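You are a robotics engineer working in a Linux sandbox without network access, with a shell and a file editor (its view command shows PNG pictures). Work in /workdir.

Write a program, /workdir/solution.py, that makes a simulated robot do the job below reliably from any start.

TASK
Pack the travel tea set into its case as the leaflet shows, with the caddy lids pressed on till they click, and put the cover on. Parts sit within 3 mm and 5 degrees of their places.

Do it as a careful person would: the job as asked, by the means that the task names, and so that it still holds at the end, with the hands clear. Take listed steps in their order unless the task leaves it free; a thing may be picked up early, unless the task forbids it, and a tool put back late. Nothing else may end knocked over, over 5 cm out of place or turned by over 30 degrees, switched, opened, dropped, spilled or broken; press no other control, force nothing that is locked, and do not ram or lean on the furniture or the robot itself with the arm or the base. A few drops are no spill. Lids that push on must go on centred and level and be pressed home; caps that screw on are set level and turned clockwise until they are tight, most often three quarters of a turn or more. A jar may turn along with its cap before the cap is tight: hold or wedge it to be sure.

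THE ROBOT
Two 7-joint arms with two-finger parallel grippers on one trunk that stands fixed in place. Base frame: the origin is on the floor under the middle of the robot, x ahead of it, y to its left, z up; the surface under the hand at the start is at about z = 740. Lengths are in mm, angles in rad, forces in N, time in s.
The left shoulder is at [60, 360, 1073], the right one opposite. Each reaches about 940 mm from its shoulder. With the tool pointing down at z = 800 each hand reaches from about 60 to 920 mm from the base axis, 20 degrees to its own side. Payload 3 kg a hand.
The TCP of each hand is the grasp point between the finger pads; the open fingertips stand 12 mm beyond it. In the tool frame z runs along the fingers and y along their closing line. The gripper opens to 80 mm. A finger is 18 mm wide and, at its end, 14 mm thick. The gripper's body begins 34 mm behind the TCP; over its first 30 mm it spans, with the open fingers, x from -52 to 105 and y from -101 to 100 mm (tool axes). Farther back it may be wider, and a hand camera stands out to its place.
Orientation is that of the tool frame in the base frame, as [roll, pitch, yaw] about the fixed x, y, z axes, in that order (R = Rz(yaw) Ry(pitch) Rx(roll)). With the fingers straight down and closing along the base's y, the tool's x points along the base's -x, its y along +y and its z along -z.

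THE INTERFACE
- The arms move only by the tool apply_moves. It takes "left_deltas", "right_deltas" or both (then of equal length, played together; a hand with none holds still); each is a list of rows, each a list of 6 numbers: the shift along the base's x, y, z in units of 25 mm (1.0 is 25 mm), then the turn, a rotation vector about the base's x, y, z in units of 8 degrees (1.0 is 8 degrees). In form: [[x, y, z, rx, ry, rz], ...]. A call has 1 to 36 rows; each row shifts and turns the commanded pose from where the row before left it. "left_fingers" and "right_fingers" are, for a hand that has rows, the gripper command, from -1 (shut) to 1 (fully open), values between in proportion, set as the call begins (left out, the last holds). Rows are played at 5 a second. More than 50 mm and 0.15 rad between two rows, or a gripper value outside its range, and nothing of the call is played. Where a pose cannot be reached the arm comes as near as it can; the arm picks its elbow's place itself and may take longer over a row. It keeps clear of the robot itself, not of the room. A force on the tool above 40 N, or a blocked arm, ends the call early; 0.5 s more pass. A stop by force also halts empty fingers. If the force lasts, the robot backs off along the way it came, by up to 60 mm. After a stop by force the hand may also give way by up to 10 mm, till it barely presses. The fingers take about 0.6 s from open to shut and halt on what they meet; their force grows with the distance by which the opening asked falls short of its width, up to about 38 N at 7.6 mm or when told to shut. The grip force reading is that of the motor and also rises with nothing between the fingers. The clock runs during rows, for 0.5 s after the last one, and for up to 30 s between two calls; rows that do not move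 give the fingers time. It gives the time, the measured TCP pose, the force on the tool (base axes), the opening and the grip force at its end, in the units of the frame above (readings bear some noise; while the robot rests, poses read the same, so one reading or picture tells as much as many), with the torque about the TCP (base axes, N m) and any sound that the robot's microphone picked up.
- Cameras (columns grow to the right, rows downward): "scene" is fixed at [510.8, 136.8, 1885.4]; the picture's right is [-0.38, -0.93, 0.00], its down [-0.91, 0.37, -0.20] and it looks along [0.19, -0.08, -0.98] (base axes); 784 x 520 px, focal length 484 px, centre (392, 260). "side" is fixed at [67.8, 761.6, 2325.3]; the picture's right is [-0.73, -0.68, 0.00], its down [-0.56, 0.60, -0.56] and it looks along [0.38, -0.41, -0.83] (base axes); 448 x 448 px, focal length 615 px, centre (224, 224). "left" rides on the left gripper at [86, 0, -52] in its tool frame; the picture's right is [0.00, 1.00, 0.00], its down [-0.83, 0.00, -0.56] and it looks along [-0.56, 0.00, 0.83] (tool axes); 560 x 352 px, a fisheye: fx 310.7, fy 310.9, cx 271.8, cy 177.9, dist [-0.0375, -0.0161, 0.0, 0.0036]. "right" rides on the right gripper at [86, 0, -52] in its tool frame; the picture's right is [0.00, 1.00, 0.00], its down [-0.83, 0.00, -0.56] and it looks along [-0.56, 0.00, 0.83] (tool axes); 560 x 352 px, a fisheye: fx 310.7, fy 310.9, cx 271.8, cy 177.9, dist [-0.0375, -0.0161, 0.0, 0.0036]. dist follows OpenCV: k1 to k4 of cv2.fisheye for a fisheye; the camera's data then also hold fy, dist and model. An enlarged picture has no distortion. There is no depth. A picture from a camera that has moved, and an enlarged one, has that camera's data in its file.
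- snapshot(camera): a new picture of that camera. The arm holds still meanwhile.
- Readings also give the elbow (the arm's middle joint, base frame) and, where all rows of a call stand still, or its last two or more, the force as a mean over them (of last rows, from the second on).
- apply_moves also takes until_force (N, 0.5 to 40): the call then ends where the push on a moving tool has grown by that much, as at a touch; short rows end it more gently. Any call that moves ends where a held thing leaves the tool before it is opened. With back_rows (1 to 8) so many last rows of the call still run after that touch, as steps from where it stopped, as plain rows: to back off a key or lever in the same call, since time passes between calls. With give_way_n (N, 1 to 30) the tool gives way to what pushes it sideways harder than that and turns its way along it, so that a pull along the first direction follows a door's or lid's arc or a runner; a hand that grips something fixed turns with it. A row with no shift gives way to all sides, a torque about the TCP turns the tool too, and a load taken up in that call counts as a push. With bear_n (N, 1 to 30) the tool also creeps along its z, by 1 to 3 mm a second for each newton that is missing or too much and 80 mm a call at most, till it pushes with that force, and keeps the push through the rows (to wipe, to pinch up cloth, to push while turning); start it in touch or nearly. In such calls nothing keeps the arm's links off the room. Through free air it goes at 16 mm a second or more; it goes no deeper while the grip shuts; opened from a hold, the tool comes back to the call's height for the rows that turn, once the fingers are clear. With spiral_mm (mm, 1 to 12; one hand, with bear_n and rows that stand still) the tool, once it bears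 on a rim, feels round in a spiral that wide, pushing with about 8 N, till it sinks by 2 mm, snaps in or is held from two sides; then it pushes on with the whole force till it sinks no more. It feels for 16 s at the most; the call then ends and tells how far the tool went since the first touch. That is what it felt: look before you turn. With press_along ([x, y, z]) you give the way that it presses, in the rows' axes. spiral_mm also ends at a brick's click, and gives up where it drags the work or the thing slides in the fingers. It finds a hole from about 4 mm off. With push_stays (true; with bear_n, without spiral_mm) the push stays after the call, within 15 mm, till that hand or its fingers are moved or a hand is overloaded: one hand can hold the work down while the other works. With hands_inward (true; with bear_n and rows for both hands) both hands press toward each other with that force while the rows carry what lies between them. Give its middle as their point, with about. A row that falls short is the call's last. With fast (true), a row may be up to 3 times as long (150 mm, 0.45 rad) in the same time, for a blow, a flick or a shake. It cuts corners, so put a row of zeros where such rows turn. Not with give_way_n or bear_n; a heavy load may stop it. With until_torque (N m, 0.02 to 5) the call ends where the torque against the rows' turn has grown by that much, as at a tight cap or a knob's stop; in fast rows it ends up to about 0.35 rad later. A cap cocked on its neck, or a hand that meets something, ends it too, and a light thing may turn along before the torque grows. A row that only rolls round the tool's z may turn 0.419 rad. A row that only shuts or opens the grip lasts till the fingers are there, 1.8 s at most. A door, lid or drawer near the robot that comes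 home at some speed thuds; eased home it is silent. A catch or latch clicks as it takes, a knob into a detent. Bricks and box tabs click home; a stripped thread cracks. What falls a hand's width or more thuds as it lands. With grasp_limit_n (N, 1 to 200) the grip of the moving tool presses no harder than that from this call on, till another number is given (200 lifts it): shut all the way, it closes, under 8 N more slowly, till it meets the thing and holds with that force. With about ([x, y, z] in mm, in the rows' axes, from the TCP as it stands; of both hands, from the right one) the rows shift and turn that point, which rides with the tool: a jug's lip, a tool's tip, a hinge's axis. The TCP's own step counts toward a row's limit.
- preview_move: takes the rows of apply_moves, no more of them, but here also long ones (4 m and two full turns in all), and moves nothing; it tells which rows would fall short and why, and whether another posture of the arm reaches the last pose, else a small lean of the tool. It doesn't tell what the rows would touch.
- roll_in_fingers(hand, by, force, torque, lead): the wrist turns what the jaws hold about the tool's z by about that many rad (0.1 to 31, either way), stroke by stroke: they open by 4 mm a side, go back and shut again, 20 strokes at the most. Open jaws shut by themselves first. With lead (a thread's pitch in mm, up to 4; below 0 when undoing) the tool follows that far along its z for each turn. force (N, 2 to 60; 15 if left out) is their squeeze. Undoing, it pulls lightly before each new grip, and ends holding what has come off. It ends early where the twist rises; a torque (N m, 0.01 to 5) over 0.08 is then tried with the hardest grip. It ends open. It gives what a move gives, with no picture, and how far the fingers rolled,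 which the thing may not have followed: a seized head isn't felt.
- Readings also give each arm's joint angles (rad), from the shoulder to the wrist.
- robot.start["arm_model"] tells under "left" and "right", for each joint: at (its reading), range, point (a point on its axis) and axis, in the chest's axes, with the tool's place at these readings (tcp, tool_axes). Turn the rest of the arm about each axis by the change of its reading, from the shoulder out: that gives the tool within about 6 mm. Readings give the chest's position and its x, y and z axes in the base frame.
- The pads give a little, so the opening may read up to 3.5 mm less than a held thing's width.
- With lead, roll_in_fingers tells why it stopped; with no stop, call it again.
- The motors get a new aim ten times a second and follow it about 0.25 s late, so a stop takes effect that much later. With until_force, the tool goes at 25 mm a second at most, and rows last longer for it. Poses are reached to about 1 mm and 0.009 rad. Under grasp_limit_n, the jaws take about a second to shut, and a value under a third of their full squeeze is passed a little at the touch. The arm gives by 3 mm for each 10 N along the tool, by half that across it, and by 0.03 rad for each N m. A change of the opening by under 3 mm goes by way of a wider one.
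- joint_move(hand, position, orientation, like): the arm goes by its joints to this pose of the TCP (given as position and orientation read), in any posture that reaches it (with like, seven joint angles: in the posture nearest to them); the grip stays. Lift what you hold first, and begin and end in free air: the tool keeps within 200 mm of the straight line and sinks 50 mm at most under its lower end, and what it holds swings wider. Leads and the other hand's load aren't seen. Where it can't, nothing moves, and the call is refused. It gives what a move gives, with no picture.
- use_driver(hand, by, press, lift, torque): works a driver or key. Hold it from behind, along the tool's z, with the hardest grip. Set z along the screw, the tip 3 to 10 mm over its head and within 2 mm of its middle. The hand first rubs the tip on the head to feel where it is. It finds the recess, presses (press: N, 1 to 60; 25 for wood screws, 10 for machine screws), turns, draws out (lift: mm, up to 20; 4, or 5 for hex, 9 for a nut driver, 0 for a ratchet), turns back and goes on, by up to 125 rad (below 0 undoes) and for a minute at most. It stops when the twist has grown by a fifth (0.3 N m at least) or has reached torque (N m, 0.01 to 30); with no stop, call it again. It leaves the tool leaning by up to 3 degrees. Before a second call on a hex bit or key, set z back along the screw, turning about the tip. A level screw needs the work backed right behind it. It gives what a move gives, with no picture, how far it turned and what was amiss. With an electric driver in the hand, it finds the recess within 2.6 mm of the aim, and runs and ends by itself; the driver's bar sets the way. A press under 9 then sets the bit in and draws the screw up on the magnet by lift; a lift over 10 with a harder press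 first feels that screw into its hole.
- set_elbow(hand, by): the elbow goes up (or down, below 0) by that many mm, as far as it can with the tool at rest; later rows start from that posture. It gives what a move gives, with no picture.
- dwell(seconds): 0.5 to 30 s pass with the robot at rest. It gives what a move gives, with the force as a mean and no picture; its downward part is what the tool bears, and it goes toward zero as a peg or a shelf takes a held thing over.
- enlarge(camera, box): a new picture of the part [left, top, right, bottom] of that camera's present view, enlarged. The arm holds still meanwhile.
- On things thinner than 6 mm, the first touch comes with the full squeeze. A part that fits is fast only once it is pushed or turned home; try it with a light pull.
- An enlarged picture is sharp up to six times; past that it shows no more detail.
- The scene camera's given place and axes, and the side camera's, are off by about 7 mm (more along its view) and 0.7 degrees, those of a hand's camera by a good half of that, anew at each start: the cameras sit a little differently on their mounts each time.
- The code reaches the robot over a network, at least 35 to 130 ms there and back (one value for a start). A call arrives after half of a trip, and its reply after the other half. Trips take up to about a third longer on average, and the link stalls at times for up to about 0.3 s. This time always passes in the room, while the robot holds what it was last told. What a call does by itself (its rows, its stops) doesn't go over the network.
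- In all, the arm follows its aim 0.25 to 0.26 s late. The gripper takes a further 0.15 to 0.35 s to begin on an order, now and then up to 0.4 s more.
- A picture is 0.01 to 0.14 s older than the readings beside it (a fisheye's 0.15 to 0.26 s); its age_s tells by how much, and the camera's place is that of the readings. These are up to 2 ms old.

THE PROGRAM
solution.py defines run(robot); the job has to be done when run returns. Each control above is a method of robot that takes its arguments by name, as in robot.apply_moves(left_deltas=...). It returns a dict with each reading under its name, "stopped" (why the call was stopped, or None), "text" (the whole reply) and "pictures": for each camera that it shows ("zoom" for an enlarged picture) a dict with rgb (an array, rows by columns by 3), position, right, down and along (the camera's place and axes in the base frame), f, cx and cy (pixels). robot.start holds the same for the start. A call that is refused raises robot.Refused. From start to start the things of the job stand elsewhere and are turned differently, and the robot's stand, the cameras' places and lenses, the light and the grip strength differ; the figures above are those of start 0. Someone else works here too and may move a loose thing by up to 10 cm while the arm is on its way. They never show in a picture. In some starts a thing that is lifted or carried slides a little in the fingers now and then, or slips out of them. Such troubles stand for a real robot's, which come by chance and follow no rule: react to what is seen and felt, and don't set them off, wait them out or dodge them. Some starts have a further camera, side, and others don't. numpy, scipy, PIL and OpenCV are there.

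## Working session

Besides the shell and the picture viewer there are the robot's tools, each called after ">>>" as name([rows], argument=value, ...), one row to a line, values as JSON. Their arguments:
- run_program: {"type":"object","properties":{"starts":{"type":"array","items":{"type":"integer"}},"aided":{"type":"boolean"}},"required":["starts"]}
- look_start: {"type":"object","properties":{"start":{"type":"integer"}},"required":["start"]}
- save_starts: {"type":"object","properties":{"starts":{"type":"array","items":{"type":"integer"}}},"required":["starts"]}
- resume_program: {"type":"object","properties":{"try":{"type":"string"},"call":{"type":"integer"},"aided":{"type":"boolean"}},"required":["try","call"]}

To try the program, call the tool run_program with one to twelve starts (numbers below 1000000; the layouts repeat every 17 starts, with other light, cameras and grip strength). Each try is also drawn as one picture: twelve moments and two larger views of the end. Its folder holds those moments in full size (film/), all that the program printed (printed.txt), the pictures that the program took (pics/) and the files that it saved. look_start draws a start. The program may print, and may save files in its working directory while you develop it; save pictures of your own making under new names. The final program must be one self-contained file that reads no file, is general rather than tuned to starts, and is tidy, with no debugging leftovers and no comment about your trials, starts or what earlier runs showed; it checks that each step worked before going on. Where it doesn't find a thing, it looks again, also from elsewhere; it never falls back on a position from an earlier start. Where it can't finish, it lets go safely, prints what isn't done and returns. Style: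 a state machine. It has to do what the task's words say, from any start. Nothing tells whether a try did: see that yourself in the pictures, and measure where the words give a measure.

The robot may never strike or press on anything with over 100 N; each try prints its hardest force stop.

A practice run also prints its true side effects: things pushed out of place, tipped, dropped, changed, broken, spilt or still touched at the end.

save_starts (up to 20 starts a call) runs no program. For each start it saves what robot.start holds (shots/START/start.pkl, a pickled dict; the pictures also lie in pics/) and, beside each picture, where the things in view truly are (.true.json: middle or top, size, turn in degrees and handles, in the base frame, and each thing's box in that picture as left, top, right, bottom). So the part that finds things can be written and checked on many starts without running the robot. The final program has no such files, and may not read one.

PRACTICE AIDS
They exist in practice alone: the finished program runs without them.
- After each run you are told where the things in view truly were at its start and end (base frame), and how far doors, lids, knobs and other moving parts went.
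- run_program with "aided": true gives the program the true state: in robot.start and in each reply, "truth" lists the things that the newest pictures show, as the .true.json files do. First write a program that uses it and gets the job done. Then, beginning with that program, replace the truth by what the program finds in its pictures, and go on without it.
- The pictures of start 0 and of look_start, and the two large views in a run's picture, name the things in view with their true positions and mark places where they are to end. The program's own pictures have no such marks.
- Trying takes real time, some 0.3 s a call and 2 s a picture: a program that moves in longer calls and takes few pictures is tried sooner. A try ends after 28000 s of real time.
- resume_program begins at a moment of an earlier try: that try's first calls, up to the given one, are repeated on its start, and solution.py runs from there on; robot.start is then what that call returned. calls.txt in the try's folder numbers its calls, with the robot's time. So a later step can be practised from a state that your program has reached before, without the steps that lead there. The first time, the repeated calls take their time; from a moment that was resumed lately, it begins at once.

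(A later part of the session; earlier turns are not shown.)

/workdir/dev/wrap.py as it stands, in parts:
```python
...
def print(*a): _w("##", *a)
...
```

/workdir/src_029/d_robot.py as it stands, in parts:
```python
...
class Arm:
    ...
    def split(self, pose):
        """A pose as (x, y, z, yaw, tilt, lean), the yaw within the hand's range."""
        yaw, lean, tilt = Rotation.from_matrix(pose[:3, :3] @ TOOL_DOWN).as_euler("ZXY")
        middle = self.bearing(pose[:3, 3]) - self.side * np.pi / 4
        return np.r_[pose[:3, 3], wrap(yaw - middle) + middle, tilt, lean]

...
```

```bash
cd /workdir && cat src/c_search.py
```

```text
# ---------------------------------------------------------------- searching the table

WORKSPACE = np.array([(560.0, -660.0), (1100.0, 560.0)])
HUES = {"green": (110, 185), "gold": (66, 105), "cork": (53, 72), "wood": (25, 56), "red": (-20, 28),
        "blue": (-155, -80)}     # direction, in degrees, of (log red/green, log green/blue) seen from grey


def tint(colours):
    return np.log((colours[..., :2] + 4) / (colours[..., 1:] + 4))


def has_colour(tints, colour):
    strength = norm(tints)
    if colour == "steel":
        return strength < 0.12
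    low, high = HUES[colour]
    hue = np.arctan2(tints[..., 1], tints[..., 0]) / DEG
    return ((hue - low) % 360 < high - low) & (strength > {"green": 0.08, "blue": 0.12}.get(colour, 0.2))


def workspace_grid(z, cell):
    x, y = (np.arange(low, high, cell) for low, high in WORKSPACE.T)
    return np.stack([*np.meshgrid(x, y, indexing="ij"), np.full((len(x), len(y)), z)], -1)


def peaks(score, floor, apart, most):
    """The highest local maxima of an image, as (row, column)."""
    tops = (score >= cv2.dilate(score, np.ones((apart, apart), np.uint8))) & (score > floor)
    return np.argwhere(tops)[np.argsort(-score[tops])[:most]]


class Search:
    """Finds things on the table in one view."""

    def __init__(self, view, table):
        self.view, self.table = view, table
        colours, inside = self.flat(table, 8.0)
        tints = tint(colours[inside])
        self.grey = np.median(np.vstack([tints[norm(tints) < 0.25], (0, 0)]), 0)

    def flat(self, z, cell):
        """The view laid out on the level plane at z (rows along x), and where it shows that plane."""
        pixels = self.view.project(workspace_grid(z, cell))
        colours = sample(self.view.smooth, pixels)
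        return colours, self.view.covers(pixels) & (colours.sum(-1) > 3)

    def coloured(self, colour):
        """Which pixels of the view have the colour."""
        return np.array([has_colour(tint(row) - self.grey, colour) for row in self.view.smooth])

    def mask(self, colour, z, cell):
        colours, inside = self.flat(z, cell)
        return has_colour(tint(colours) - self.grey, colour) & inside

    def colour_share(self, thing, others):
        """The share of the thing's visible skin that has its colour."""
        points = thing.skin()
        points = points[::max(1, len(points) // 300)]
        points = points[self.view.visible(points, thing, others)]
        tints = tint(sample(self.view.smooth, self.view.project(points))) - self.grey
        return has_colour(tints, thing.kind.colour).mean() if len(points) > 5 else 0.0

    def ring_guesses(self, kind):
        """Places where the circles of a round thing show."""
        score = 0.0
        for radius, height in kind.rims:
            offsets = np.stack(np.mgrid[-32:33, -32:33][::-1], -1).astype(float)
            ring = np.exp(-(norm(offsets) - radius) ** 2)
            kernel = doubled(unit(offsets)) * (ring / ring.sum())[..., None]
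            edges = edge_field(self.flat(self.table + height, 1.0)[0], 0.8)
            score = score + sum(cv2.filter2D(edges[..., k], -1, kernel[..., k]) for k in (0, 1)) / len(kind.rims)
        return [upright(*(WORKSPACE[0] + peak), self.table) for peak in peaks(score, 0.12, 9, 24)]

    def shape_guesses(self, kind, cell, height, depth):
        """Places and turns at which an oblong thing, from depth below the height to as far above, fills its colour."""
        mask = self.mask(kind.colour, self.table + height, cell).astype(np.float32)
        if not mask.any():
            return []
        sight = workspace_grid(self.table + height, cell)[mask > 0].mean(0) - self.view.eye
        parallax = np.outer([-depth, 0, depth], sight / sight[2] - UP)[:, None, None]
        half = int((kind.radius + depth) / cell) + 9
        offsets = np.stack([*np.mgrid[-half:half + 1, -half:half + 1] * cell, np.zeros((2 * half + 1,) * 2)], -1)
        low, high = kind.skin.min(0), kind.skin.max(0)
        best, best_yaw = np.zeros_like(mask), np.zeros_like(mask)
        for yaw in np.arange(0, kind.period, 5 * DEG):
            local = (offsets + parallax) @ rot(UP * yaw)
            outside = Block(low - UP, high).distance(local + UP * high[2] / 2).min(0)
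            top = (outside < 0) & (depth_in_pockets(local[1]) < 0 if kind is CASE else True)
            around = ~top & (outside < 8 * cell)
            kernel = top / top.sum() - 0.7 * around / around.sum()
            score = cv2.filter2D(mask, -1, kernel, borderType=cv2.BORDER_CONSTANT)
            best_yaw[score > best], best = yaw, np.maximum(score, best)
        return [upright(*(WORKSPACE[0] + peak * cell), self.table, best_yaw[tuple(peak)])
                for peak in peaks(best, 0.3, 15, 3)]

    def guesses(self, kind):
        if kind.rims:
            return self.ring_guesses(kind)
        return self.shape_guesses(kind, *{CASE: (3.0, CASE_TOP, 0), COVER: (3.0, 40, 40), SCOOP: (1.5, 12, 0)}[kind])

    def has_its_colour(self, thing, others):
        return self.colour_share(thing, others) > {"red": 0.12, "blue": 0.12, "wood": 0.45}.get(thing.kind.colour, 0.68)

    def settle(self, thing, others):
        """Fits a guess. Returns the evidence for it: the edges found, less a price for those missed."""
        if thing.kind in (TEAPOT, PITCHER):
            orient(thing, self.view, others, 3)
        elif thing.kind.period:
            swivel(thing, self.view, others, np.arange(-4, 4.1, 2) * DEG, thing.kind.radius / 4, 2.0)
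        else:
            slide(thing, self.view, others, 3, 1.0)
        fit_well(thing, [self.view], others)
        return thing.edges_seen * (thing.match - 0.4) * self.has_its_colour(thing, others)

    def find(self, wanted, known):
        """The things, of the wanted kinds and beside the known ones, that the view shows."""
        sites = []
        for kind in dict.fromkeys(wanted):
            guesses = (Thing(kind, pose) for pose in self.guesses(kind))
            likely = (thing for thing in guesses if not overlaps(thing, known)
                      and (kind.radius > 50 and not kind.rims or self.has_its_colour(thing, known)))
            for thing in islice(likely, wanted.count(kind) + 4):
                evidence = self.settle(thing, known)
                if evidence > 4 and not overlaps(thing, known):
                    sites.append((evidence, thing))
        groups = []
        for evidence, thing in sorted(sites, key=lambda site: -site[0]):
            group = next((group for first, group in groups if overlaps(thing, [first])), None)
            if group is None:
                groups.append((thing, group := {}))
            group.setdefault(thing.kind, (evidence, thing))
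        table = np.reshape([group.get(kind, (0,))[0] for _, group in groups for kind in wanted],
                           (len(groups), len(wanted)))
        return [groups[i][1][wanted[j]][1] for i, j in zip(*linear_sum_assignment(-table)) if table[i, j] > 0]


def overlaps(thing, others):
    """Whether the thing would stand where one of the others does."""
    for other in others:
        if norm(thing.middle[:2] - other.middle[:2]) < thing.kind.radius + other.kind.radius:
            for a, b in ((thing, other), (other, thing)):
                hull = cv2.convexHull(carry(a.pose, a.kind.body.skin)[:, :2].astype(np.float32))
                if cv2.pointPolygonTest(hull, tuple(b.middle[:2]), True) > -8:
                    return True
    return False


# ---------------------------------------------------------------- things that have fallen

def postures(kind):
    """Rotations that sample the ways in which a thing may lie, but for a round one's turn about its axis."""
    if kind.period:
        angles = [(yaw, pitch, roll) for yaw in range(0, 180, 9) for pitch in (0, -15, 15)
                  for roll in (0, -30, 30, -90, 90, 180)]
    else:
        angles = [(yaw, lean, 0) for lean in range(0, 181, 15)
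                  for yaw in np.linspace(0, 360, max(1, round(22 * np.sin(lean * DEG))), endpoint=False)]
    return Rotation.from_euler("ZYX", angles, degrees=True).as_matrix()


def strange_sites(kind, search, first_image, known):
    """Points over the table at which edges of the kind's colour show that were not there at first."""
    view = search.view
    scale = view.pixels_per_mm(known[0].position)
    strange = norm(edge_field(view.image, 1.0))
    strange *= search.coloured(kind.colour)
    change = cv2.absdiff(*(cv2.GaussianBlur(image, (0, 0), 0.7) for image in (view.image, first_image)))
    strange *= cv2.GaussianBlur(np.array([norm(row) for row in change], np.float32), (0, 0), 2 * scale) > 12
    for thing in known:
        if thing.kind is CASE:
            rims = np.vstack([rectangle(-141, 141, -96, 96, z, 2.0)[0] for z in (0, CASE_RIM)])
            strange[view.painted(view.project(carry(thing.pose, rims)), 4 * scale)] = 0
        elif kind.colour in (thing.kind.colour, "steel"):
            strange[view.painted(view.project(carry(thing.pose, thing.kind.fine_skin)), 2.5 * scale)] = 0
    score = cv2.GaussianBlur(strange, (0, 0), 0.55 * kind.radius * scale)
    sites = view.on_plane(peaks(score, 0.008, int(60 * scale), 9)[:, ::-1].astype(float), search.table + 40)
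    return [site for site in sites if (WORKSPACE[0] < site[:2]).all() and (site[:2] < WORKSPACE[1]).all()][:3]


def rough_poses(kind, site, views, known, table):
    """For each posture, the place near the first view's ray through the site that agrees best with the edges of the
    kind's colour that known things do not account for. The best poses come first."""
    ray = (site - views[0].eye) / (site - views[0].eye)[2]
    steps = np.mgrid[-24:25:4, -24:25:4, 8:97:4].reshape(3, -1).T + UP * (table - site[2])
    places, sights, found = site + steps @ np.array([(1, 0, 0), (0, 1, 0), ray]), [], []
    for view in views:
        scale = view.pixels_per_mm(site)
        counted = view.painted(np.argwhere(Search(view, table).coloured(kind.colour))[:, ::-1], 1.5 * scale)
        for thing in known:
            if thing.kind.colour == kind.colour and norm(thing.middle - site) < 200:
                counted &= ~view.painted(view.outline(thing, known)[1], 2.6 * scale)
        image = cv2.GaussianBlur(edge_field(view.image, 0.6 * scale) * counted[..., None], (0, 0), 1.6 * scale)
        growth = norm(site - view.eye) / norm(places - view.eye)
        sights.append((view, image, view.project(places)[:, None], growth[:, None, None]))
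    for axes in postures(kind):
        thing, score = Thing(kind, make_pose(site - axes[:, 2] * kind.height / 2, axes)), 0.0
        for view, image, middles, growth in sights:
            _, pixels, normals = (column[::3] for column in view.outline(thing, []))
            edges = sample(image, middles + growth * (pixels - view.project(site)))
            score = score + np.einsum("ijk,jk", edges, doubled(normals)) / np.sqrt(len(pixels) + 1)
        score[places[:, 2] - site[2] + thing.skin()[:, 2].min() < table - 6] = 0
        found.append((score.max(), shifted(thing.pose, places[score.argmax()] - site)))
    return [pose for _, pose in sorted(found, key=lambda pair: -pair[0])]


def rests(thing, others, table):
    """Whether the thing touches the table or another thing, without sinking in."""
    skin = thing.skin()
    return abs(min(skin[:, 2].min() - table, *(other.distance(skin).min() for other in others))) < 3.5


def find_fallen(kind, site, views, known, table, places):
    """A thing of the kind that lies in any way near the site, or stands in one of the places; else None."""
    poses = rough_poses(kind.body, site, views, known, table)
    flip = make_pose(UP * kind.height, np.diag([1.0, -1.0, -1.0]))
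    trials = [Thing(kind.body, pose) for pose in poses[:10] + [pose @ flip for pose in poses[:2]] + places]
    for trial in trials:
        fit(trial, views, known, FREE, (5, 4, 3, 2, 1.2, 0.7, 0.5))
    trials = [trial for trial in trials if rests(trial, known, table)]
    if not trials:
        return None
    thing = Thing(kind, likeliest(trials).pose)
    if kind.period == 2 * np.pi:
        turned = [thing.pose @ upright(0, 0, 0, turn) for turn in np.arange(0, 360, 10) * DEG]
        thing = fit_from(turned, kind, views, known, FREE)
    return thing if fit_well(thing, views, known, FREE) > 0.42 else None


def find_cover(search):
    """The cover, also where it rests aslant on other things; else None."""
    view, trials = search.view, []
    for guess in search.guesses(COVER)[:2]:
        ray = (view.eye - guess[:3, 3]) / (view.eye - guess[:3, 3])[2]
        for height, *tilt in [(0, 0, 0), (35, 0, 0), (30, 0.2, 0), (30, -0.2, 0), (30, 0, 0.15), (30, 0, -0.15)]:
            trials.append(Thing(COVER, shifted(guess, ray * height) @ make_pose(matrix=rot((*tilt, 0)))))
            swivel(trials[-1], view, [], np.array([-4, 0, 4]) * DEG, 24, 4.0)
            fit(trials[-1], [view], [], FREE, (10, 7, 5, 3, 2, 1.2, 0.7, 0.5))
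    return max((trial for trial in trials if trial.match > 0.45), key=lambda trial: trial.match, default=None)
```

```bash
cd /workdir && for s in 134 139 143 144; do echo "=== $s"; grep -E "^##|DROPPED|VARIANT|FOUND|  plan |Traceback" runs/030_start$s/log.txt | sed -E 's/ grasp\[.*//' | cut -c1-170; done
```

```text
=== 134
VARIANT 1
  plan right blue caddy at[ 738.7 -354.3  740.4] to[ 731.2 -163.1  758.4] lean0>0 cost0.1 LIFT
## blue caddy [0.4 0.6 0. ] 0.0 112.5 m0.81 
  plan right red caddy at[ 729.  -272.6  740.4] to[ 830.9 -169.4  758.4] lean0>0 cost0.4 LIFT
  DROPPED red caddy 7 13
## carry: dropped on purpose
  DROPPED red caddy 2 6
## carry: dropped on purpose
  DROPPED red caddy 2 6
## carry: dropped on purpose
  DROPPED red caddy 2 6
## carry: dropped on purpose
## held f008_carry_red_caddy m0.86 [-11.2 -12.5 -14. ] [0.3 0.1 0. ]
## red caddy [-0.2  0.1  0. ] 0.0 97.5 m0.75 
  plan right caddy lid at[ 660.8 -298.   740.4] to[ 731.7 -163.9  808.4] lean0>0 cost1.9 LIFT
  DROPPED caddy lid 6 15
## carry: dropped on purpose
  FOUND e116_caddy_lid site[ 690.3 -239.1  747.6] -> [ 690.3 -239.2  746.9] lean2 m0.76 cpu8
  plan right caddy lid at[ 635.2 -180.1  740.4] to[ 731.7 -163.5  808.4] lean0>0 cost1.3 LIFT
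## lid of the blue caddy [-0.5  0.5  0. ] 0.0 97.5 m0.77 
  plan right caddy lid at[ 690.3 -239.2  740.4] to[ 831.  -169.3  808.4] lean0>0 cost2.2 LIFT
  DROPPED caddy lid 9 16
## carry: dropped on purpose
  FOUND e156_caddy_lid site[ 741.3 -279.   747.6] -> [ 741.6 -279.5  747.3] lean3 m0.70 cpu8
  plan right caddy lid at[ 741.6 -279.5  740.4] to[ 831.1 -168.9  808.4] lean0>0 cost2.9 LIFT
## lid of the red caddy [0.  0.2 0. ] 0.0 135.0 m0.78 
  plan right scoop at[ 687.5 -433.3  740.4] to[784.2 -33.5 769.4] lean0>0 cost1.7 LIFT
  DROPPED scoop 21 27
## carry: dropped on purpose
  FOUND e196_scoop site[1074.5  -54.7  749.3] -> None cpu15
  FOUND e202_scoop site[784.8 -23.9 780.4] -> [782.5 -33.  780.9] lean26 m0.70 cpu25
## choose: no way to take the scoop
  FOUND e219_scoop site[1075.5  -54.7  749.3] -> None cpu16
  FOUND e225_scoop site[784.8 -23.9 780.4] -> [782.7 -32.9 780.6] lean26 m0.71 cpu21
## choose: no way to take the scoop
  FOUND e242_scoop site[1072.8  -54.3  749.3] -> None cpu14
  FOUND e248_scoop site[785.2 -22.8 780.4] -> [782.8 -32.9 780.5] lean25 m0.70 cpu21
## choose: no way to take the scoop
  FOUND e265_scoop site[1072.8  -54.3  749.3] -> None cpu15
  FOUND e271_scoop site[784.8 -23.9 780.4] -> [782.7 -32.7 780.3] lean25 m0.69 cpu21
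## choose: no way to take the scoop
  FOUND e288_scoop site[1074.6  -54.7  749.3] -> None cpu15
  FOUND e294_scoop site[784.5 -23.2 780.4] -> [782.6 -33.1 780.7] lean26 m0.71 cpu22
## choose: no way to take the scoop
  FOUND e311_scoop site[1075.5  -54.7  749.3] -> None cpu14
  FOUND e317_scoop site[784.8 -23.9 780.4] -> [782.6 -33.  780.7] lean25 m0.69 cpu21
## choose: no way to take the scoop
  FOUND e334_scoop site[1075.6  -54.7  749.3] -> None cpu13
  FOUND e340_scoop site[784.8 -23.9 780.4] -> [782.7 -32.9 780.8] lean25 m0.75 cpu22
## choose: no way to take the scoop
Traceback (most recent call last):
=== 139
VARIANT 1
## calibrate: the cork is not where it was seen
  plan right blue caddy at[ 730.4 -345.6  740.1] to[ 802.  -180.   758.1] lean0>0 cost0.1 LIFT
  DROPPED blue caddy 10 16
## carry: dropped on purpose
  FOUND e092_blue_caddy site[ 800.8 -177.   780.1] -> [ 798.8 -185.1  789.3] lean122 m0.59 cpu11
  plan right blue caddy at[ 786.5 -207.   804.8] to[683.5  28.6 780.9] lean122>113 cost31.3 LIFT
  FOUND e121_blue_caddy site[661.9  20.8 780.1] -> [660.9  13.9 760.6] lean92 m0.58 cpu9
  plan left blue caddy at[686.5  28.7 761.4] to[664.8 -76.7 746.6] lean92>19 cost4.9 LIFT
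## carry: the left arm stopped in row 12 (left hand): the held thing left the tool; the commanded pose is now the measured one
  FOUND e146_blue_caddy site[653.4 -25.7 780.1] -> [651.6 -37.3 761.3] lean92 m0.57 cpu9
  plan left blue caddy at[675.4 -19.9 762.3] to[664.8 -76.7 746.6] lean92>19 cost4.5 LIFT
## held f010_carry_blue_caddy m0.72 [-2.5 -6.1  0.3] [-5.1  1.8 -0.4]
## seat: the blue caddy stopped 8 mm short of its place
## seat: the blue caddy stopped 8 mm short of its place
  FOUND e185_blue_caddy site[654.  -26.2 780.1] -> [652.3 -37.8 761.1] lean92 m0.57 cpu10
  plan left blue caddy at[676.  -20.2 762. ] to[664.8 -76.7 746.6] lean92>19 cost4.5 LIFT
  FOUND e217_blue_caddy site[670.5 -69.8 769.6] -> [669.3 -67.8 770.1] lean179 m0.64 cpu10
  plan left blue caddy at[668.9 -67.9 799.6] to[680.4 -21.8 790.6] lean179>127 cost32.5 LIFT
  FOUND e250_blue_caddy site[669.3 -33.1 780.1] -> [675.8 -23.9 761.2] lean90 m0.76 cpu9
  plan right blue caddy at[700.7 -39.7 761.4] to[664.8 -18.3 746.6] lean90>19 cost4.8 LIFT
  FOUND e281_blue_caddy site[664.5 -20.3 769.6] -> [664.9 -20.3 769. ] lean0 m0.67 cpu9
  plan right blue caddy at[664.9 -20.3 740.1] to[ 802.  -180.   758.1] lean0>0 cost0.1 LIFT
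  DROPPED blue caddy 8 15
## carry: dropped on purpose
## held f023_carry_blue_caddy m0.32 [-3.7 -3.9  0.1] [ 0. -0.  0.]
## carry: the blue caddy is not in the fingers as it was
  FOUND e316_blue_caddy site[662.6 -21.4 769.6] -> [663.1 -21.7 769.1] lean0 m0.73 cpu9
  plan right blue caddy at[663.1 -21.7 740.1] to[ 802.  -180.   758.1] lean0>0 cost0.1 LIFT
## spiral
## blue caddy [0.6 1.2 0. ] 0.0 82.5 m0.84 
  plan right red caddy at[ 733.1 -258.4  740.1] to[ 900.6 -192.8  758.1] lean0>0 cost2.6 LIFT
## red caddy [-1.   0.1  0. ] 0.0 44.9 m0.86 
  plan right caddy lid at[ 658.9 -363.1  740.1] to[ 802.4 -181.5  808.1] lean0>0 cost2.0 LIFT
  DROPPED caddy lid 12 18
## carry: dropped on purpose
  FOUND e376_caddy_lid site[ 733.2 -240.5  747.3] -> [ 733.8 -241.6  745.8] lean4 m0.57 cpu7
  plan right caddy lid at[ 733.8 -241.6  740.1] to[ 803.1 -180.7  808.1] lean0>0 cost2.0 LIFT
## spiral
## seat: the caddy lid stopped 8 mm short of its place
  DROPPED caddy lid 2 6
## carry: dropped on purpose
## held f041_carry_caddy_lid m0.80 [-0.2  0.3 -8.6] [-0.1 -0.1 -0. ]
## spiral
## seat: the caddy lid stopped 7 mm short of its place
  FOUND e418_caddy_lid site[ 733.6 -239.4  747.3] -> [ 733.8 -240.8  744.2] lean1 m0.54 cpu7
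  plan right caddy lid at[ 733.8 -240.8  740.1] to[ 801.9 -180.8  808.1] lean0>0 cost2.0 LIFT
## spiral
## seat: the caddy lid stopped 7 mm short of its place
## spiral
## seat: the caddy lid stopped 7 mm short of its place
Traceback (most recent call last):
=== 143
VARIANT 1
  plan right blue caddy at[ 758.7 -297.6  740.1] to[ 711.2 -154.7  758.1] lean0>0 cost0.1 LIFT
## approach: the blue caddy is not where it was
  FOUND e061_blue_caddy site[ 755.5 -234.6  769.6] -> [ 755.4 -234.8  769.8] lean0 m0.73 cpu10
  plan right blue caddy at[ 755.4 -234.8  740.1] to[ 711.2 -154.7  758.1] lean0>0 cost0.1 LIFT
  DROPPED blue caddy 4 10
## carry: dropped on purpose
  DROPPED blue caddy 2 6
## carry: dropped on purpose
  FOUND e091_blue_caddy site[ 704.5 -156.8  780.1] -> [ 713.  -144.1  793.8] lean55 m0.85 cpu10
  plan right blue caddy at[ 707.9 -167.6  776.7] to[635.   56.4 745.9] lean55>17 cost1.9 LIFT
  FOUND e120_blue_caddy site[639.8  47.  769.6] -> [639.9  46.4 769.5] lean0 m0.61 cpu11
  plan right blue caddy at[639.9  46.4 740.1] to[ 711.4 -154.8  758.1] lean0>0 cost0.1 LIFT
  DROPPED blue caddy 11 15
## carry: dropped on purpose
  FOUND e150_blue_caddy site[ 701.2 -152.1  780.1] -> [ 712.1 -154.9  787. ] lean0 m0.81 cpu10
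  plan right blue caddy at[ 712.3 -155.   757.5] to[ 711.4 -154.8  758.1] lean0>0 cost0.1 LIFT
  DROPPED blue caddy 3 7
## carry: dropped on purpose
  FOUND e177_blue_caddy site[ 701.7 -152.7  780.1] -> [ 711.6 -155.4  787.3] lean1 m0.77 cpu12
  plan right blue caddy at[ 711.9 -155.1  757.8] to[ 711.4 -154.8  758.1] lean1>0 cost0.1 LIFT
## blue caddy [-0.5 -0.1 -0. ] 0.0 -0.1 m0.88 
  plan right red caddy at[ 622.  -191.6  740.1] to[ 810.3 -167.6  758.1] lean0>0 cost0.3 LIFT
  DROPPED red caddy 13 18
## carry: dropped on purpose
  FOUND e218_red_caddy site[ 804.1 -167.2  780.1] -> [ 811.6 -169.5  785.2] lean0 m0.67 cpu11
  plan right red caddy at[ 811.7 -169.3  755.7] to[ 810.7 -167.7  758.1] lean0>0 cost0.2 LIFT
## carry: the right arm stopped in row 5 (right hand): the held thing left the tool; the commanded pose is now the measured one
  FOUND e242_red_caddy site[ 804.7 -166.8  780.1] -> [ 811.3 -168.6  787. ] lean0 m0.78 cpu10
  plan right red caddy at[ 811.4 -168.5  757.5] to[ 810.8 -167.8  758.1] lean0>0 cost0.2 LIFT
## red caddy [0.6 0.9 0. ] 0.0 97.5 m0.83 
  plan right caddy lid at[ 681.1 -298.1  740.1] to[ 711.3 -154.9  808.1] lean0>0 cost1.2 LIFT
  DROPPED caddy lid 7 14
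## carry: dropped on purpose
  FOUND e281_caddy_lid site[ 698.1 -239.1  747.3] -> [ 697.8 -237.6  746.8] lean7 m0.60 cpu8
  plan right caddy lid at[ 697.7 -236.7  739.6] to[ 711.6 -154.6  808.1] lean7>0 cost3.0 LIFT
  DROPPED caddy lid 7 16
## carry: dropped on purpose
  FOUND e306_caddy_lid site[ 686.  -228.4  747.3] -> [ 686.1 -228.6  747.5] lean2 m0.73 cpu8
  plan right caddy lid at[ 656.3 -380.4  740.1] to[ 711.6 -154.6  808.1] lean0>0 cost1.9 LIFT
  DROPPED caddy lid 8 18
## carry: dropped on purpose
  FOUND e331_caddy_lid site[ 683.1 -288.6  747.3] -> [ 683.  -288.4  747.1] lean2 m0.79 cpu8
  plan right caddy lid at[ 683.  -288.4  740.1] to[ 711.6 -154.6  808.1] lean0>0 cost1.9 LIFT
## lid of the blue caddy [-1.1  0.7  0. ] 0.0 104.9 m0.83 
  plan right caddy lid at[ 686.  -228.4  740.1] to[ 811.4 -168.6  808.1] lean0>0 cost2.6 LIFT
  DROPPED caddy lid 4 19
## carry: dropped on purpose
  FOUND e370_caddy_lid site[ 709.7 -288.   747.3] -> [ 710.2 -289.8  744.1] lean0 m0.53 cpu8
  plan right caddy lid at[ 710.2 -289.8  740.1] to[ 811.6 -168.6  808.1] lean0>0 cost2.5 LIFT
## spiral
## seat: the caddy lid stopped 9 mm short of its place
## spiral
## seat: the caddy lid stopped 9 mm short of its place
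  FOUND e411_caddy_lid site[ 711.3 -289.9  747.3] -> [ 711.1 -288.8  745.7] lean4 m0.61 cpu7
  plan right caddy lid at[ 711.1 -288.8  740.1] to[ 811.2 -168.9  808.1] lean0>0 cost1.8 LIFT
## spiral
## seat: the caddy lid stopped 8 mm short of its place
  DROPPED caddy lid 2 6
## carry: dropped on purpose
## held f053_carry_caddy_lid m0.81 [  3.   -1.1 -12.7] [ 0.1 -0.8 -0. ]
## verify: the caddy lid is not where it was put
Traceback (most recent call last):
=== 144
VARIANT 1
  plan right red caddy at[ 738.  -282.1  740.2] to[ 771.4 -160.7  758.2] lean0>0 cost0.1 LIFT
  DROPPED red caddy 6 12
## carry: dropped on purpose
## held f003_carry_red_caddy m0.32 [ 0.3  0.2 -0.5] [ 0. -0.  0.]
## carry: the red caddy is not in the fingers as it was
  DROPPED red caddy 2 6
## carry: dropped on purpose
## held f004_carry_red_caddy m0.42 [ 2.4  2.7 -0.4] [-0.  0. -0.]
## spiral
## seat: the red caddy stopped 19 mm short of its place
## put_back: the right arm stopped in row 5 (right hand): the held thing left the tool; the commanded pose is now the measured one
  FOUND e088_red_caddy site[ 769.9 -178.1  780.2] -> [ 773.1 -173.2  792.4] lean49 m0.57 cpu11
  plan right red caddy at[ 774.3 -150.8  773.2] to[ 910.5 -135.   740.5] lean49>1 cost4.9 LIFT
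## held f008_carry_red_caddy m0.45 [-1.1 -0.2 -0. ] [0.  0.1 0. ]
  FOUND e120_red_caddy site[ 910.2 -134.7  769.7] -> [ 910.6 -134.6  769.2] lean0 m0.68 cpu9
  plan right blue caddy at[ 743.6 -387.1  740.2] to[ 672.7 -170.2  758.2] lean0>0 cost0.2 LIFT
  DROPPED blue caddy 6 16
## carry: dropped on purpose
  FOUND e148_blue_caddy site[ 709.5 -275.8  769.7] -> [ 709.8 -275.9  769.3] lean0 m0.66 cpu10
  plan right blue caddy at[ 709.8 -275.9  740.2] to[ 672.7 -170.2  758.2] lean0>0 cost0.2 LIFT
  DROPPED blue caddy 7 11
## carry: dropped on purpose
  FOUND e175_blue_caddy site[ 657.6 -167.1  780.2] -> [ 673.6 -170.8  787. ] lean3 m0.69 cpu11
  plan right blue caddy at[ 675.1 -171.   757.5] to[ 672.7 -170.2  758.2] lean3>0 cost0.3 LIFT
  DROPPED blue caddy 3 7
## carry: dropped on purpose
  FOUND e203_blue_caddy site[ 669.1 -174.1  780.2] -> [ 679.9 -163.1  794.4] lean37 m0.81 cpu12
  plan right blue caddy at[ 666.7 -175.   770.9] to[ 759.2 -411.3  741.2] lean37>3 cost1.1 LIFT
  FOUND e232_blue_caddy site[ 759.2 -408.6  769.7] -> [ 759.6 -408.7  769.4] lean0 m0.68 cpu8
  plan right blue caddy at[ 759.6 -408.7  740.2] to[ 672.8 -170.3  758.2] lean0>0 cost0.2 LIFT
## blue caddy [-0.3  0.7  0. ] 0.0 104.9 m0.80 
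  plan right red caddy at[ 910.2 -134.8  740.2] to[ 772.6 -163.8  758.2] lean0>0 cost6.0 LIFT
  DROPPED red caddy 10 19
## carry: dropped on purpose
## held f025_carry_red_caddy m0.60 [  4.5 -11.8 -16.5] [ 0.2 -0.4  0. ]
## spiral
## seat: the red caddy stopped 11 mm short of its place
## carry: the right arm stopped in row 3 (right hand): the held thing left the tool; the commanded pose is now the measured one
  FOUND e286_red_caddy site[ 770.6 -167.8  780.2] -> [ 772.3 -182.4  805.5] lean0 m0.71 cpu10
  plan right red caddy at[ 772.2 -182.3  776. ] to[ 772.5 -163.7  758.2] lean0>0 cost0.1 LIFT
## red caddy [-0.4  0.2 -0. ] 0.0 89.9 m0.76 
  plan right caddy lid at[ 671.1 -363.6  740.2] to[ 673.8 -170.2  808.2] lean0>0 cost1.7 LIFT
  DROPPED caddy lid 5 16
## carry: dropped on purpose
  FOUND e333_caddy_lid site[ 640.9 -315.9  747.4] -> [ 641.7 -317.   748. ] lean3 m0.56 cpu8
  plan right caddy lid at[ 648.3 -272.   740.2] to[ 673.4 -169.9  808.2] lean0>0 cost1.5 LIFT
## lid of the blue caddy [-0.5  1.  -0. ] 0.0 67.5 m0.69 
  plan right caddy lid at[ 641.7 -317.   740.2] to[ 772.8 -163.4  808.2] lean0>0 cost1.2 LIFT
  DROPPED caddy lid 6 18
## carry: dropped on purpose
  FOUND e377_caddy_lid site[ 695.5 -249.4  747.4] -> [ 696.6 -250.5  745.8] lean4 m0.54 cpu9
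  plan right caddy lid at[ 696.6 -250.5  740.2] to[ 772.6 -163.2  808.2] lean0>0 cost1.3 LIFT
## approach: the caddy lid is not where it was
  FOUND e396_caddy_lid site[ 624.7 -258.2  747.4] -> [ 625.4 -259.5  746.3] lean4 m0.57 cpu8
  plan right caddy lid at[ 625.4 -259.5  740.2] to[ 772.6 -163.2  808.2] lean0>0 cost1.3 LIFT
## spiral
## seat: the caddy lid stopped 9 mm short of its place
  DROPPED caddy lid 2 6
## carry: dropped on purpose
  DROPPED caddy lid 2 6
## carry: dropped on purpose
  FOUND e432_caddy_lid site[ 770.  -172.4  780.2] -> [ 773. -164.  822.] lean5 m0.49 cpu8
  plan right caddy lid at[ 772.7 -164.6  814.8] to[ 772.8 -163.2  808.2] lean5>0 cost2.3 LIFT
## held f051_carry_caddy_lid m0.83 [ 3.4  4.3 -1.8] [ 4.7 -1.7  0. ]
## verify: the caddy lid is not where it was put
Traceback (most recent call last):
```

```bash
cd /workdir && for s in 140 141 142; do echo "=== $s"; grep -E "^##|DROPPED|VARIANT|FOUND|  plan |Traceback" runs/030_start$s/log.txt | sed -E 's/ grasp\[.*//' | cut -c1-170; done
```

```text
=== 140
VARIANT 0
  plan left cup at[627.6  97.9 740.3] to[721.3  37.6 758.3] lean0>0 cost0.2 LIFT
  DROPPED cup 5 11
## carry: dropped on purpose
  FOUND e076_cup site[703.5  45.5 780.3] -> [697.4  52.4 792.3] lean0 m0.72 cpu10
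  plan left cup at[697.3  52.4 776.3] to[721.3  37.6 758.3] lean0>0 cost0.1 LIFT
  DROPPED cup 3 7
## carry: dropped on purpose
  FOUND e106_cup site[716.5  38.3 780.3] -> [721.3  37.1 774.2] lean0 m0.69 cpu10
  plan left cup at[721.3  37.  758.2] to[721.3  37.6 758.3] lean0>0 cost0.1 LIFT
  DROPPED cup 3 7
## carry: dropped on purpose
  FOUND e136_cup site[717.1  38.8 780.3] -> [722.1  37.5 774.3] lean1 m0.70 cpu9
  plan left cup at[722.2  37.3 758.3] to[721.3  37.6 758.3] lean1>0 cost0.1 LIFT
## lower cup 1 [1.  0.9 0. ] 0.0 82.6 m0.76 
  plan left cup at[686.4 191.9 740.3] to[726.7 -27.7 758.3] lean0>0 cost0.2 LIFT
  DROPPED cup 14 18
## carry: dropped on purpose
  FOUND e184_cup site[719.5 -26.6 780.3] -> [725.9 -27.7 774.3] lean1 m0.70 cpu10
  plan right cup at[726.1 -27.5 758.3] to[726.5 -28.2 758.3] lean1>0 cost0.1 LIFT
## lower cup 2 [-0.6  0.2  0. ] 0.0 -157.6 m0.76 
  plan left cup at[770.4 262.1 740.3] to[731.6 -94.  758.3] lean0>0 cost0.8 LIFT
  DROPPED cup 4 23
## carry: dropped on purpose
  FOUND e232_cup site[766.5 161.7 756.3] -> [767.2 161.6 756.4] lean0 m0.73 cpu10
  FOUND e238_cup site[764.5 214.9 756.3] -> [765.  214.2 756.8] lean1 m0.75 cpu9
  plan left cup at[767.2 161.6 740.3] to[731.7 -94.  758.3] lean0>0 cost9.1 LIFT
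## lower cup 3 [ 0.4 -0.8  0. ] 0.0 22.6 m0.44 
  plan left cup at[673.6 302.7 740.3] to[721.4  37.5 767.3] lean0>0 cost1.2 LIFT
  DROPPED cup 6 19
## carry: dropped on purpose
  FOUND e281_cup site[687.1 199.  756.3] -> [688.  199.2 756.5] lean0 m0.69 cpu8
  plan left cup at[688.  199.2 740.3] to[721.6  37.3 767.3] lean0>0 cost1.1 LIFT
  DROPPED cup 7 15
## carry: dropped on purpose
  FOUND e311_cup site[711.8 103.2 756.3] -> [712.4 101.6 757.6] lean6 m0.73 cpu8
  plan left cup at[712.5  99.9 741.7] to[721.6  37.4 767.3] lean6>0 cost1.2 LIFT
  DROPPED cup 7 11
## carry: dropped on purpose
  FOUND e340_cup site[742.4  62.1 780.3] -> [721.5  37.1 783.4] lean1 m0.68 cpu9
  plan left cup at[721.6  36.9 767.4] to[721.6  37.3 767.3] lean1>0 cost1.1 LIFT
  DROPPED cup 3 8
## carry: dropped on purpose
  FOUND e370_cup site[747.8  56.5 780.3] -> [723.1  36.6 783.4] lean0 m0.73 cpu10
  plan left cup at[723.2  36.6 767.4] to[721.6  37.3 767.3] lean0>0 cost1.1 LIFT
## upper cup 1 [1.3 1.3 0. ] 0.0 82.6 m0.74 
  plan left cup at[751.4 353.3 740.3] to[726.7 -27.7 767.3] lean0>0 cost1.2 LIFT
  DROPPED cup 17 24
## carry: dropped on purpose
  plan right cup at[725.8 -29.2 767.9] to[726.6 -28.  767.3] lean2>0 cost1.1 LIFT
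## upper cup 2 [-0.5  1.   0. ] 0.0 -157.6 m0.77 
  plan left cup at[764.2 214.1 740.3] to[731.5 -94.2 767.3] lean0>0 cost1.7 LIFT
  DROPPED cup 4 21
## carry: dropped on purpose
  FOUND e468_cup site[760.3 188.4 756.3] -> [761.1 188.2 756.7] lean1 m0.75 cpu8
  plan left cup at[761.1 188.2 740.3] to[731.7 -94.  767.3] lean0>0 cost1.7 LIFT
  DROPPED cup 4 20
## carry: dropped on purpose
  FOUND e497_cup site[755.7 138.2 756.3] -> [756.3 138.4 756.6] lean0 m0.72 cpu9
  plan left cup at[756.3 138.4 740.3] to[731.7 -94.  767.3] lean0>0 cost1.7 LIFT
Traceback (most recent call last):
=== 141
VARIANT 2
  plan right pitcher at[ 832.4 -365.3  740.2] to[824.9 -86.2 758.2] lean0>0 cost0.7 LIFT
## pitcher [-0.3 -0.1  0. ] 0.0 -1.5 m0.78 
  plan right teapot at[ 949.8 -256.6  740.2] to[ 885.  -260.   740.2] lean0>0 cost12.2 HOOK
  plan right teapot at[ 885.4 -260.7  740.2] to[811.2  12.7 758.2] lean0>0 cost1.6 LIFT
## teapot [ 0.4 -0.2  0. ] 0.0 -1.5 m0.80 
  plan right strainer at[ 818.8 -460.8  740.2] to[824.8 -86.7 798.2] lean0>0 cost1.6 LIFT
  DROPPED strainer 14 24
## carry: dropped on purpose
  FOUND e109_strainer site[ 822.  -212.9  780.2] -> [ 827.5 -208.8  765.3] lean70 m0.72 cpu13
  plan right strainer at[ 825.7 -196.4  760.8] to[ 831.4 -403.7  748.1] lean70>33 cost5.6 LIFT
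  FOUND e133_strainer site[ 828.7 -402.9  753.5] -> [ 829.1 -402.8  753.6] lean1 m0.81 cpu12
  plan right strainer at[ 829.1 -402.8  740.2] to[824.9 -86.2 798.2] lean0>0 cost1.6 LIFT
  DROPPED strainer 9 21
## carry: dropped on purpose
  FOUND e155_strainer site[ 842.9 -219.9  753.5] -> [ 841.7 -216.   756.1] lean12 m0.85 cpu13
  plan right strainer at[ 841.4 -213.2  743.1] to[824.9 -86.2 798.2] lean12>0 cost3.1 LIFT
## strainer [-0.3 -0.3 -0. ] 0.0 -60.0 m0.84 
  plan right infuser at[ 944.1 -415.6  740.2] to[811.6  12.9 773.7] lean0>0 cost7.8 LIFT
  DROPPED infuser 22 28
## carry: dropped on purpose
  FOUND e195_infuser site[ 888.1 -135.   780.2] -> None cpu15
  FOUND e201_infuser site[882.3 -56.5 780.2] -> None cpu15
  FOUND e207_infuser site[ 813.5 -259.9  780.2] -> None cpu12
## choose: no way to take the infuser
  FOUND e238_infuser site[ 888.1 -135.   780.2] -> None cpu12
  FOUND e244_infuser site[882.3 -56.5 780.2] -> None cpu14
  FOUND e250_infuser site[ 812.7 -259.9  780.2] -> None cpu11
## choose: the infuser is not in sight
  FOUND e281_infuser site[ 888.1 -135.   780.2] -> None cpu12
  FOUND e287_infuser site[882.4 -57.3 780.2] -> None cpu13
  FOUND e293_infuser site[ 813.5 -259.9  780.2] -> None cpu11
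## choose: the infuser is not in sight
  FOUND e324_infuser site[ 888.1 -135.   780.2] -> None cpu14
  FOUND e330_infuser site[882.3 -56.5 780.2] -> None cpu13
  FOUND e336_infuser site[ 813.5 -259.9  780.2] -> None cpu11
## choose: the infuser is not in sight
  FOUND e367_infuser site[ 888.1 -135.   780.2] -> None cpu13
  FOUND e373_infuser site[882.3 -56.5 780.2] -> None cpu12
  FOUND e379_infuser site[ 813.5 -259.9  780.2] -> None cpu11
## choose: the infuser is not in sight
Traceback (most recent call last):
=== 142
VARIANT 2
  plan right pitcher at[ 815.1 -348.3  740.3] to[ 799.1 -106.2  758.3] lean0>0 cost0.4 LIFT
  DROPPED pitcher 4 18
## carry: dropped on purpose
  FOUND e069_teapot_lid site[ 830.3 -261.8  753.1] -> [ 830.6 -261.6  752.6] lean1 m0.77 cpu9
  FOUND e075_pitcher site[ 761.7 -366.4  780.3] -> None cpu17
  plan right teapot at[ 910.6 -231.4  740.3] to[807.   -6.5 758.3] lean0>0 cost3.0 LIFT
  DROPPED teapot 13 18
## carry: dropped on purpose
  FOUND e120_pitcher site[805.9 -15.5 780.3] -> None cpu24
  FOUND e126_pitcher site[ 761.3 -367.   780.3] -> None cpu17
  FOUND e132_teapot site[809.1  -2.8 780.3] -> [808.3  -5.5 783.3] lean0 m0.86 cpu35
  plan right teapot at[808.4  -5.5 758.2] to[807.   -6.5 758.3] lean0>0 cost1.2 LIFT
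  DROPPED teapot 4 8
## carry: dropped on purpose
  FOUND e176_pitcher site[809.9  14.7 780.3] -> None cpu23
  FOUND e185_pitcher site[ 761.3 -367.   780.3] -> None cpu16
  FOUND e191_teapot site[809.9  -0.3 780.3] -> [806.8  -6.5 783.3] lean0 m0.86 cpu28
  plan right teapot at[806.9  -6.4 758.2] to[807.   -6.5 758.3] lean0>0 cost1.1 LIFT
  DROPPED teapot 3 8
## carry: dropped on purpose
  FOUND e234_pitcher site[810.7  13.2 780.3] -> None cpu22
  FOUND e243_pitcher site[ 760.9 -367.5  780.3] -> [ 777.  -379.2  766.4] lean90 m0.70 cpu16
  FOUND e249_teapot site[810.7  -1.9 780.3] -> [807.   -7.6 783.4] lean0 m0.86 cpu31
  plan right pitcher at[ 765.1 -405.6  766.2] to[ 810.1 -449.5  768.3] lean90>91 cost32.8 LIFT
  FOUND e277_pitcher site[810.7  13.2 780.3] -> None cpu23
  FOUND e286_pitcher site[ 773.5 -412.8  780.3] -> [ 796.  -420.4  767.3] lean86 m0.52 cpu17
  FOUND e292_teapot site[810.1  -1.4 780.3] -> [807.1  -7.8 783.5] lean0 m0.82 cpu31
  plan right pitcher at[ 821.1 -434.8  765.3] to[ 785.  -422.7  750.4] lean86>25 cost7.5 LIFT
## held f014_carry_pitcher m0.33 [ 0.1 -0.4  0. ] [ 0.1 -0.   0. ]
## carry: the pitcher is not in the fingers as it was
## held f015_carry_pitcher m0.34 [ 0.1 -0.3  0. ] [ 0.1 -0.  -0. ]
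## carry: the pitcher is not in the fingers as it was
  FOUND e326_pitcher site[810.6  14.3 780.3] -> None cpu22
Traceback (most recent call last):
```

```bash
cd /workdir && python - <<'E'
import glob,re,os
n=0
for d in sorted(glob.glob('runs/0*_start*')):
    p=d+'/log.txt'
    if not os.path.exists(p): continue
    L=open(p).read().split('\n')
    if any('VARIANT' in l or 'DROPPED' in l for l in L): continue
    n+=1
    plan=''; k=0
    for i,l in enumerate(L):
        if l.startswith('  plan '): plan=l; k+=1
        if l.startswith('##') and ('left the tool' in l or 'not in the fingers' in l):
            nxt=[x for x in L[i:i+60] if 'FOUND' in x][:1]
            print(d[5:],k,plan[7:40],'|',l[3:50],'|',nxt[0][8:120] if nxt else '')
print(n)
E
```

```text
006_start1 1 right scoop at[ 731.1 -446.   740 | carry: the right arm did not get where it was s | 
018_start17 13 right teapot at[ 946.  -303.8  74 | recover: the right arm stopped in row 3 (right  | 
018_start17 14 right teapot at[ 946.6 -303.6  74 | recover: the right arm stopped in row 3 (right  | 
018_start19 1 right scoop at[ 705.7 -459.   740 | carry: the right arm stopped in row 24 (right h | 
018_start32 6 left cup at[744.8 316.9 740.2] to | carry: the left arm stopped in row 7 (left hand | 
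018_start32 10 right red caddy at[ 729.6 -272.5  | carry: the right arm stopped in row 10 (right h | 
025_start104 13 right pitcher at[ 806.7 -340.9  7 | carry: the right arm stopped in row 8 (right ha | e233_pitcher site[ 810.5 -346.   769.1] -> [ 810.4 -345.9  769.2] lean0 m0.85 cpu16
028_start116 15 right strainer at[ 805.2 -435.7   | carry: the right arm stopped in row 7 (right ha | e318_strainer site[ 801.3 -435.5  753.7] -> [ 800.4 -435.3  753.7] lean0 m0.77 cpu11
028_start120 10 right blue caddy at[ 719.4 -329.6 | carry: the right arm stopped in row 9 (right ha | e218_blue_caddy site[ 741.5 -347.   779.9] -> [ 745.8 -340.8  761.3] lean90 m0.78 cpu8
029_start121 18 left cover at[912.2 263.5 740.4]  | carry: the left arm stopped in row 10 (left han | cover [887.1 260.9 797.5] yaw90.4 lean0.2 m0.89
029_start126 6 left cup at[634.8 347.3 740.1] to | carry: the left arm stopped in row 8 (left hand | 
029_start131 1 right scoop at[ 702.7 -453.3  740 | carry: the right arm stopped in row 7 (right ha | e065_scoop site[ 701.  -450.6  749.2] -> [ 701.  -450.4  749.1] lean0 m0.84 cpu17
84
```

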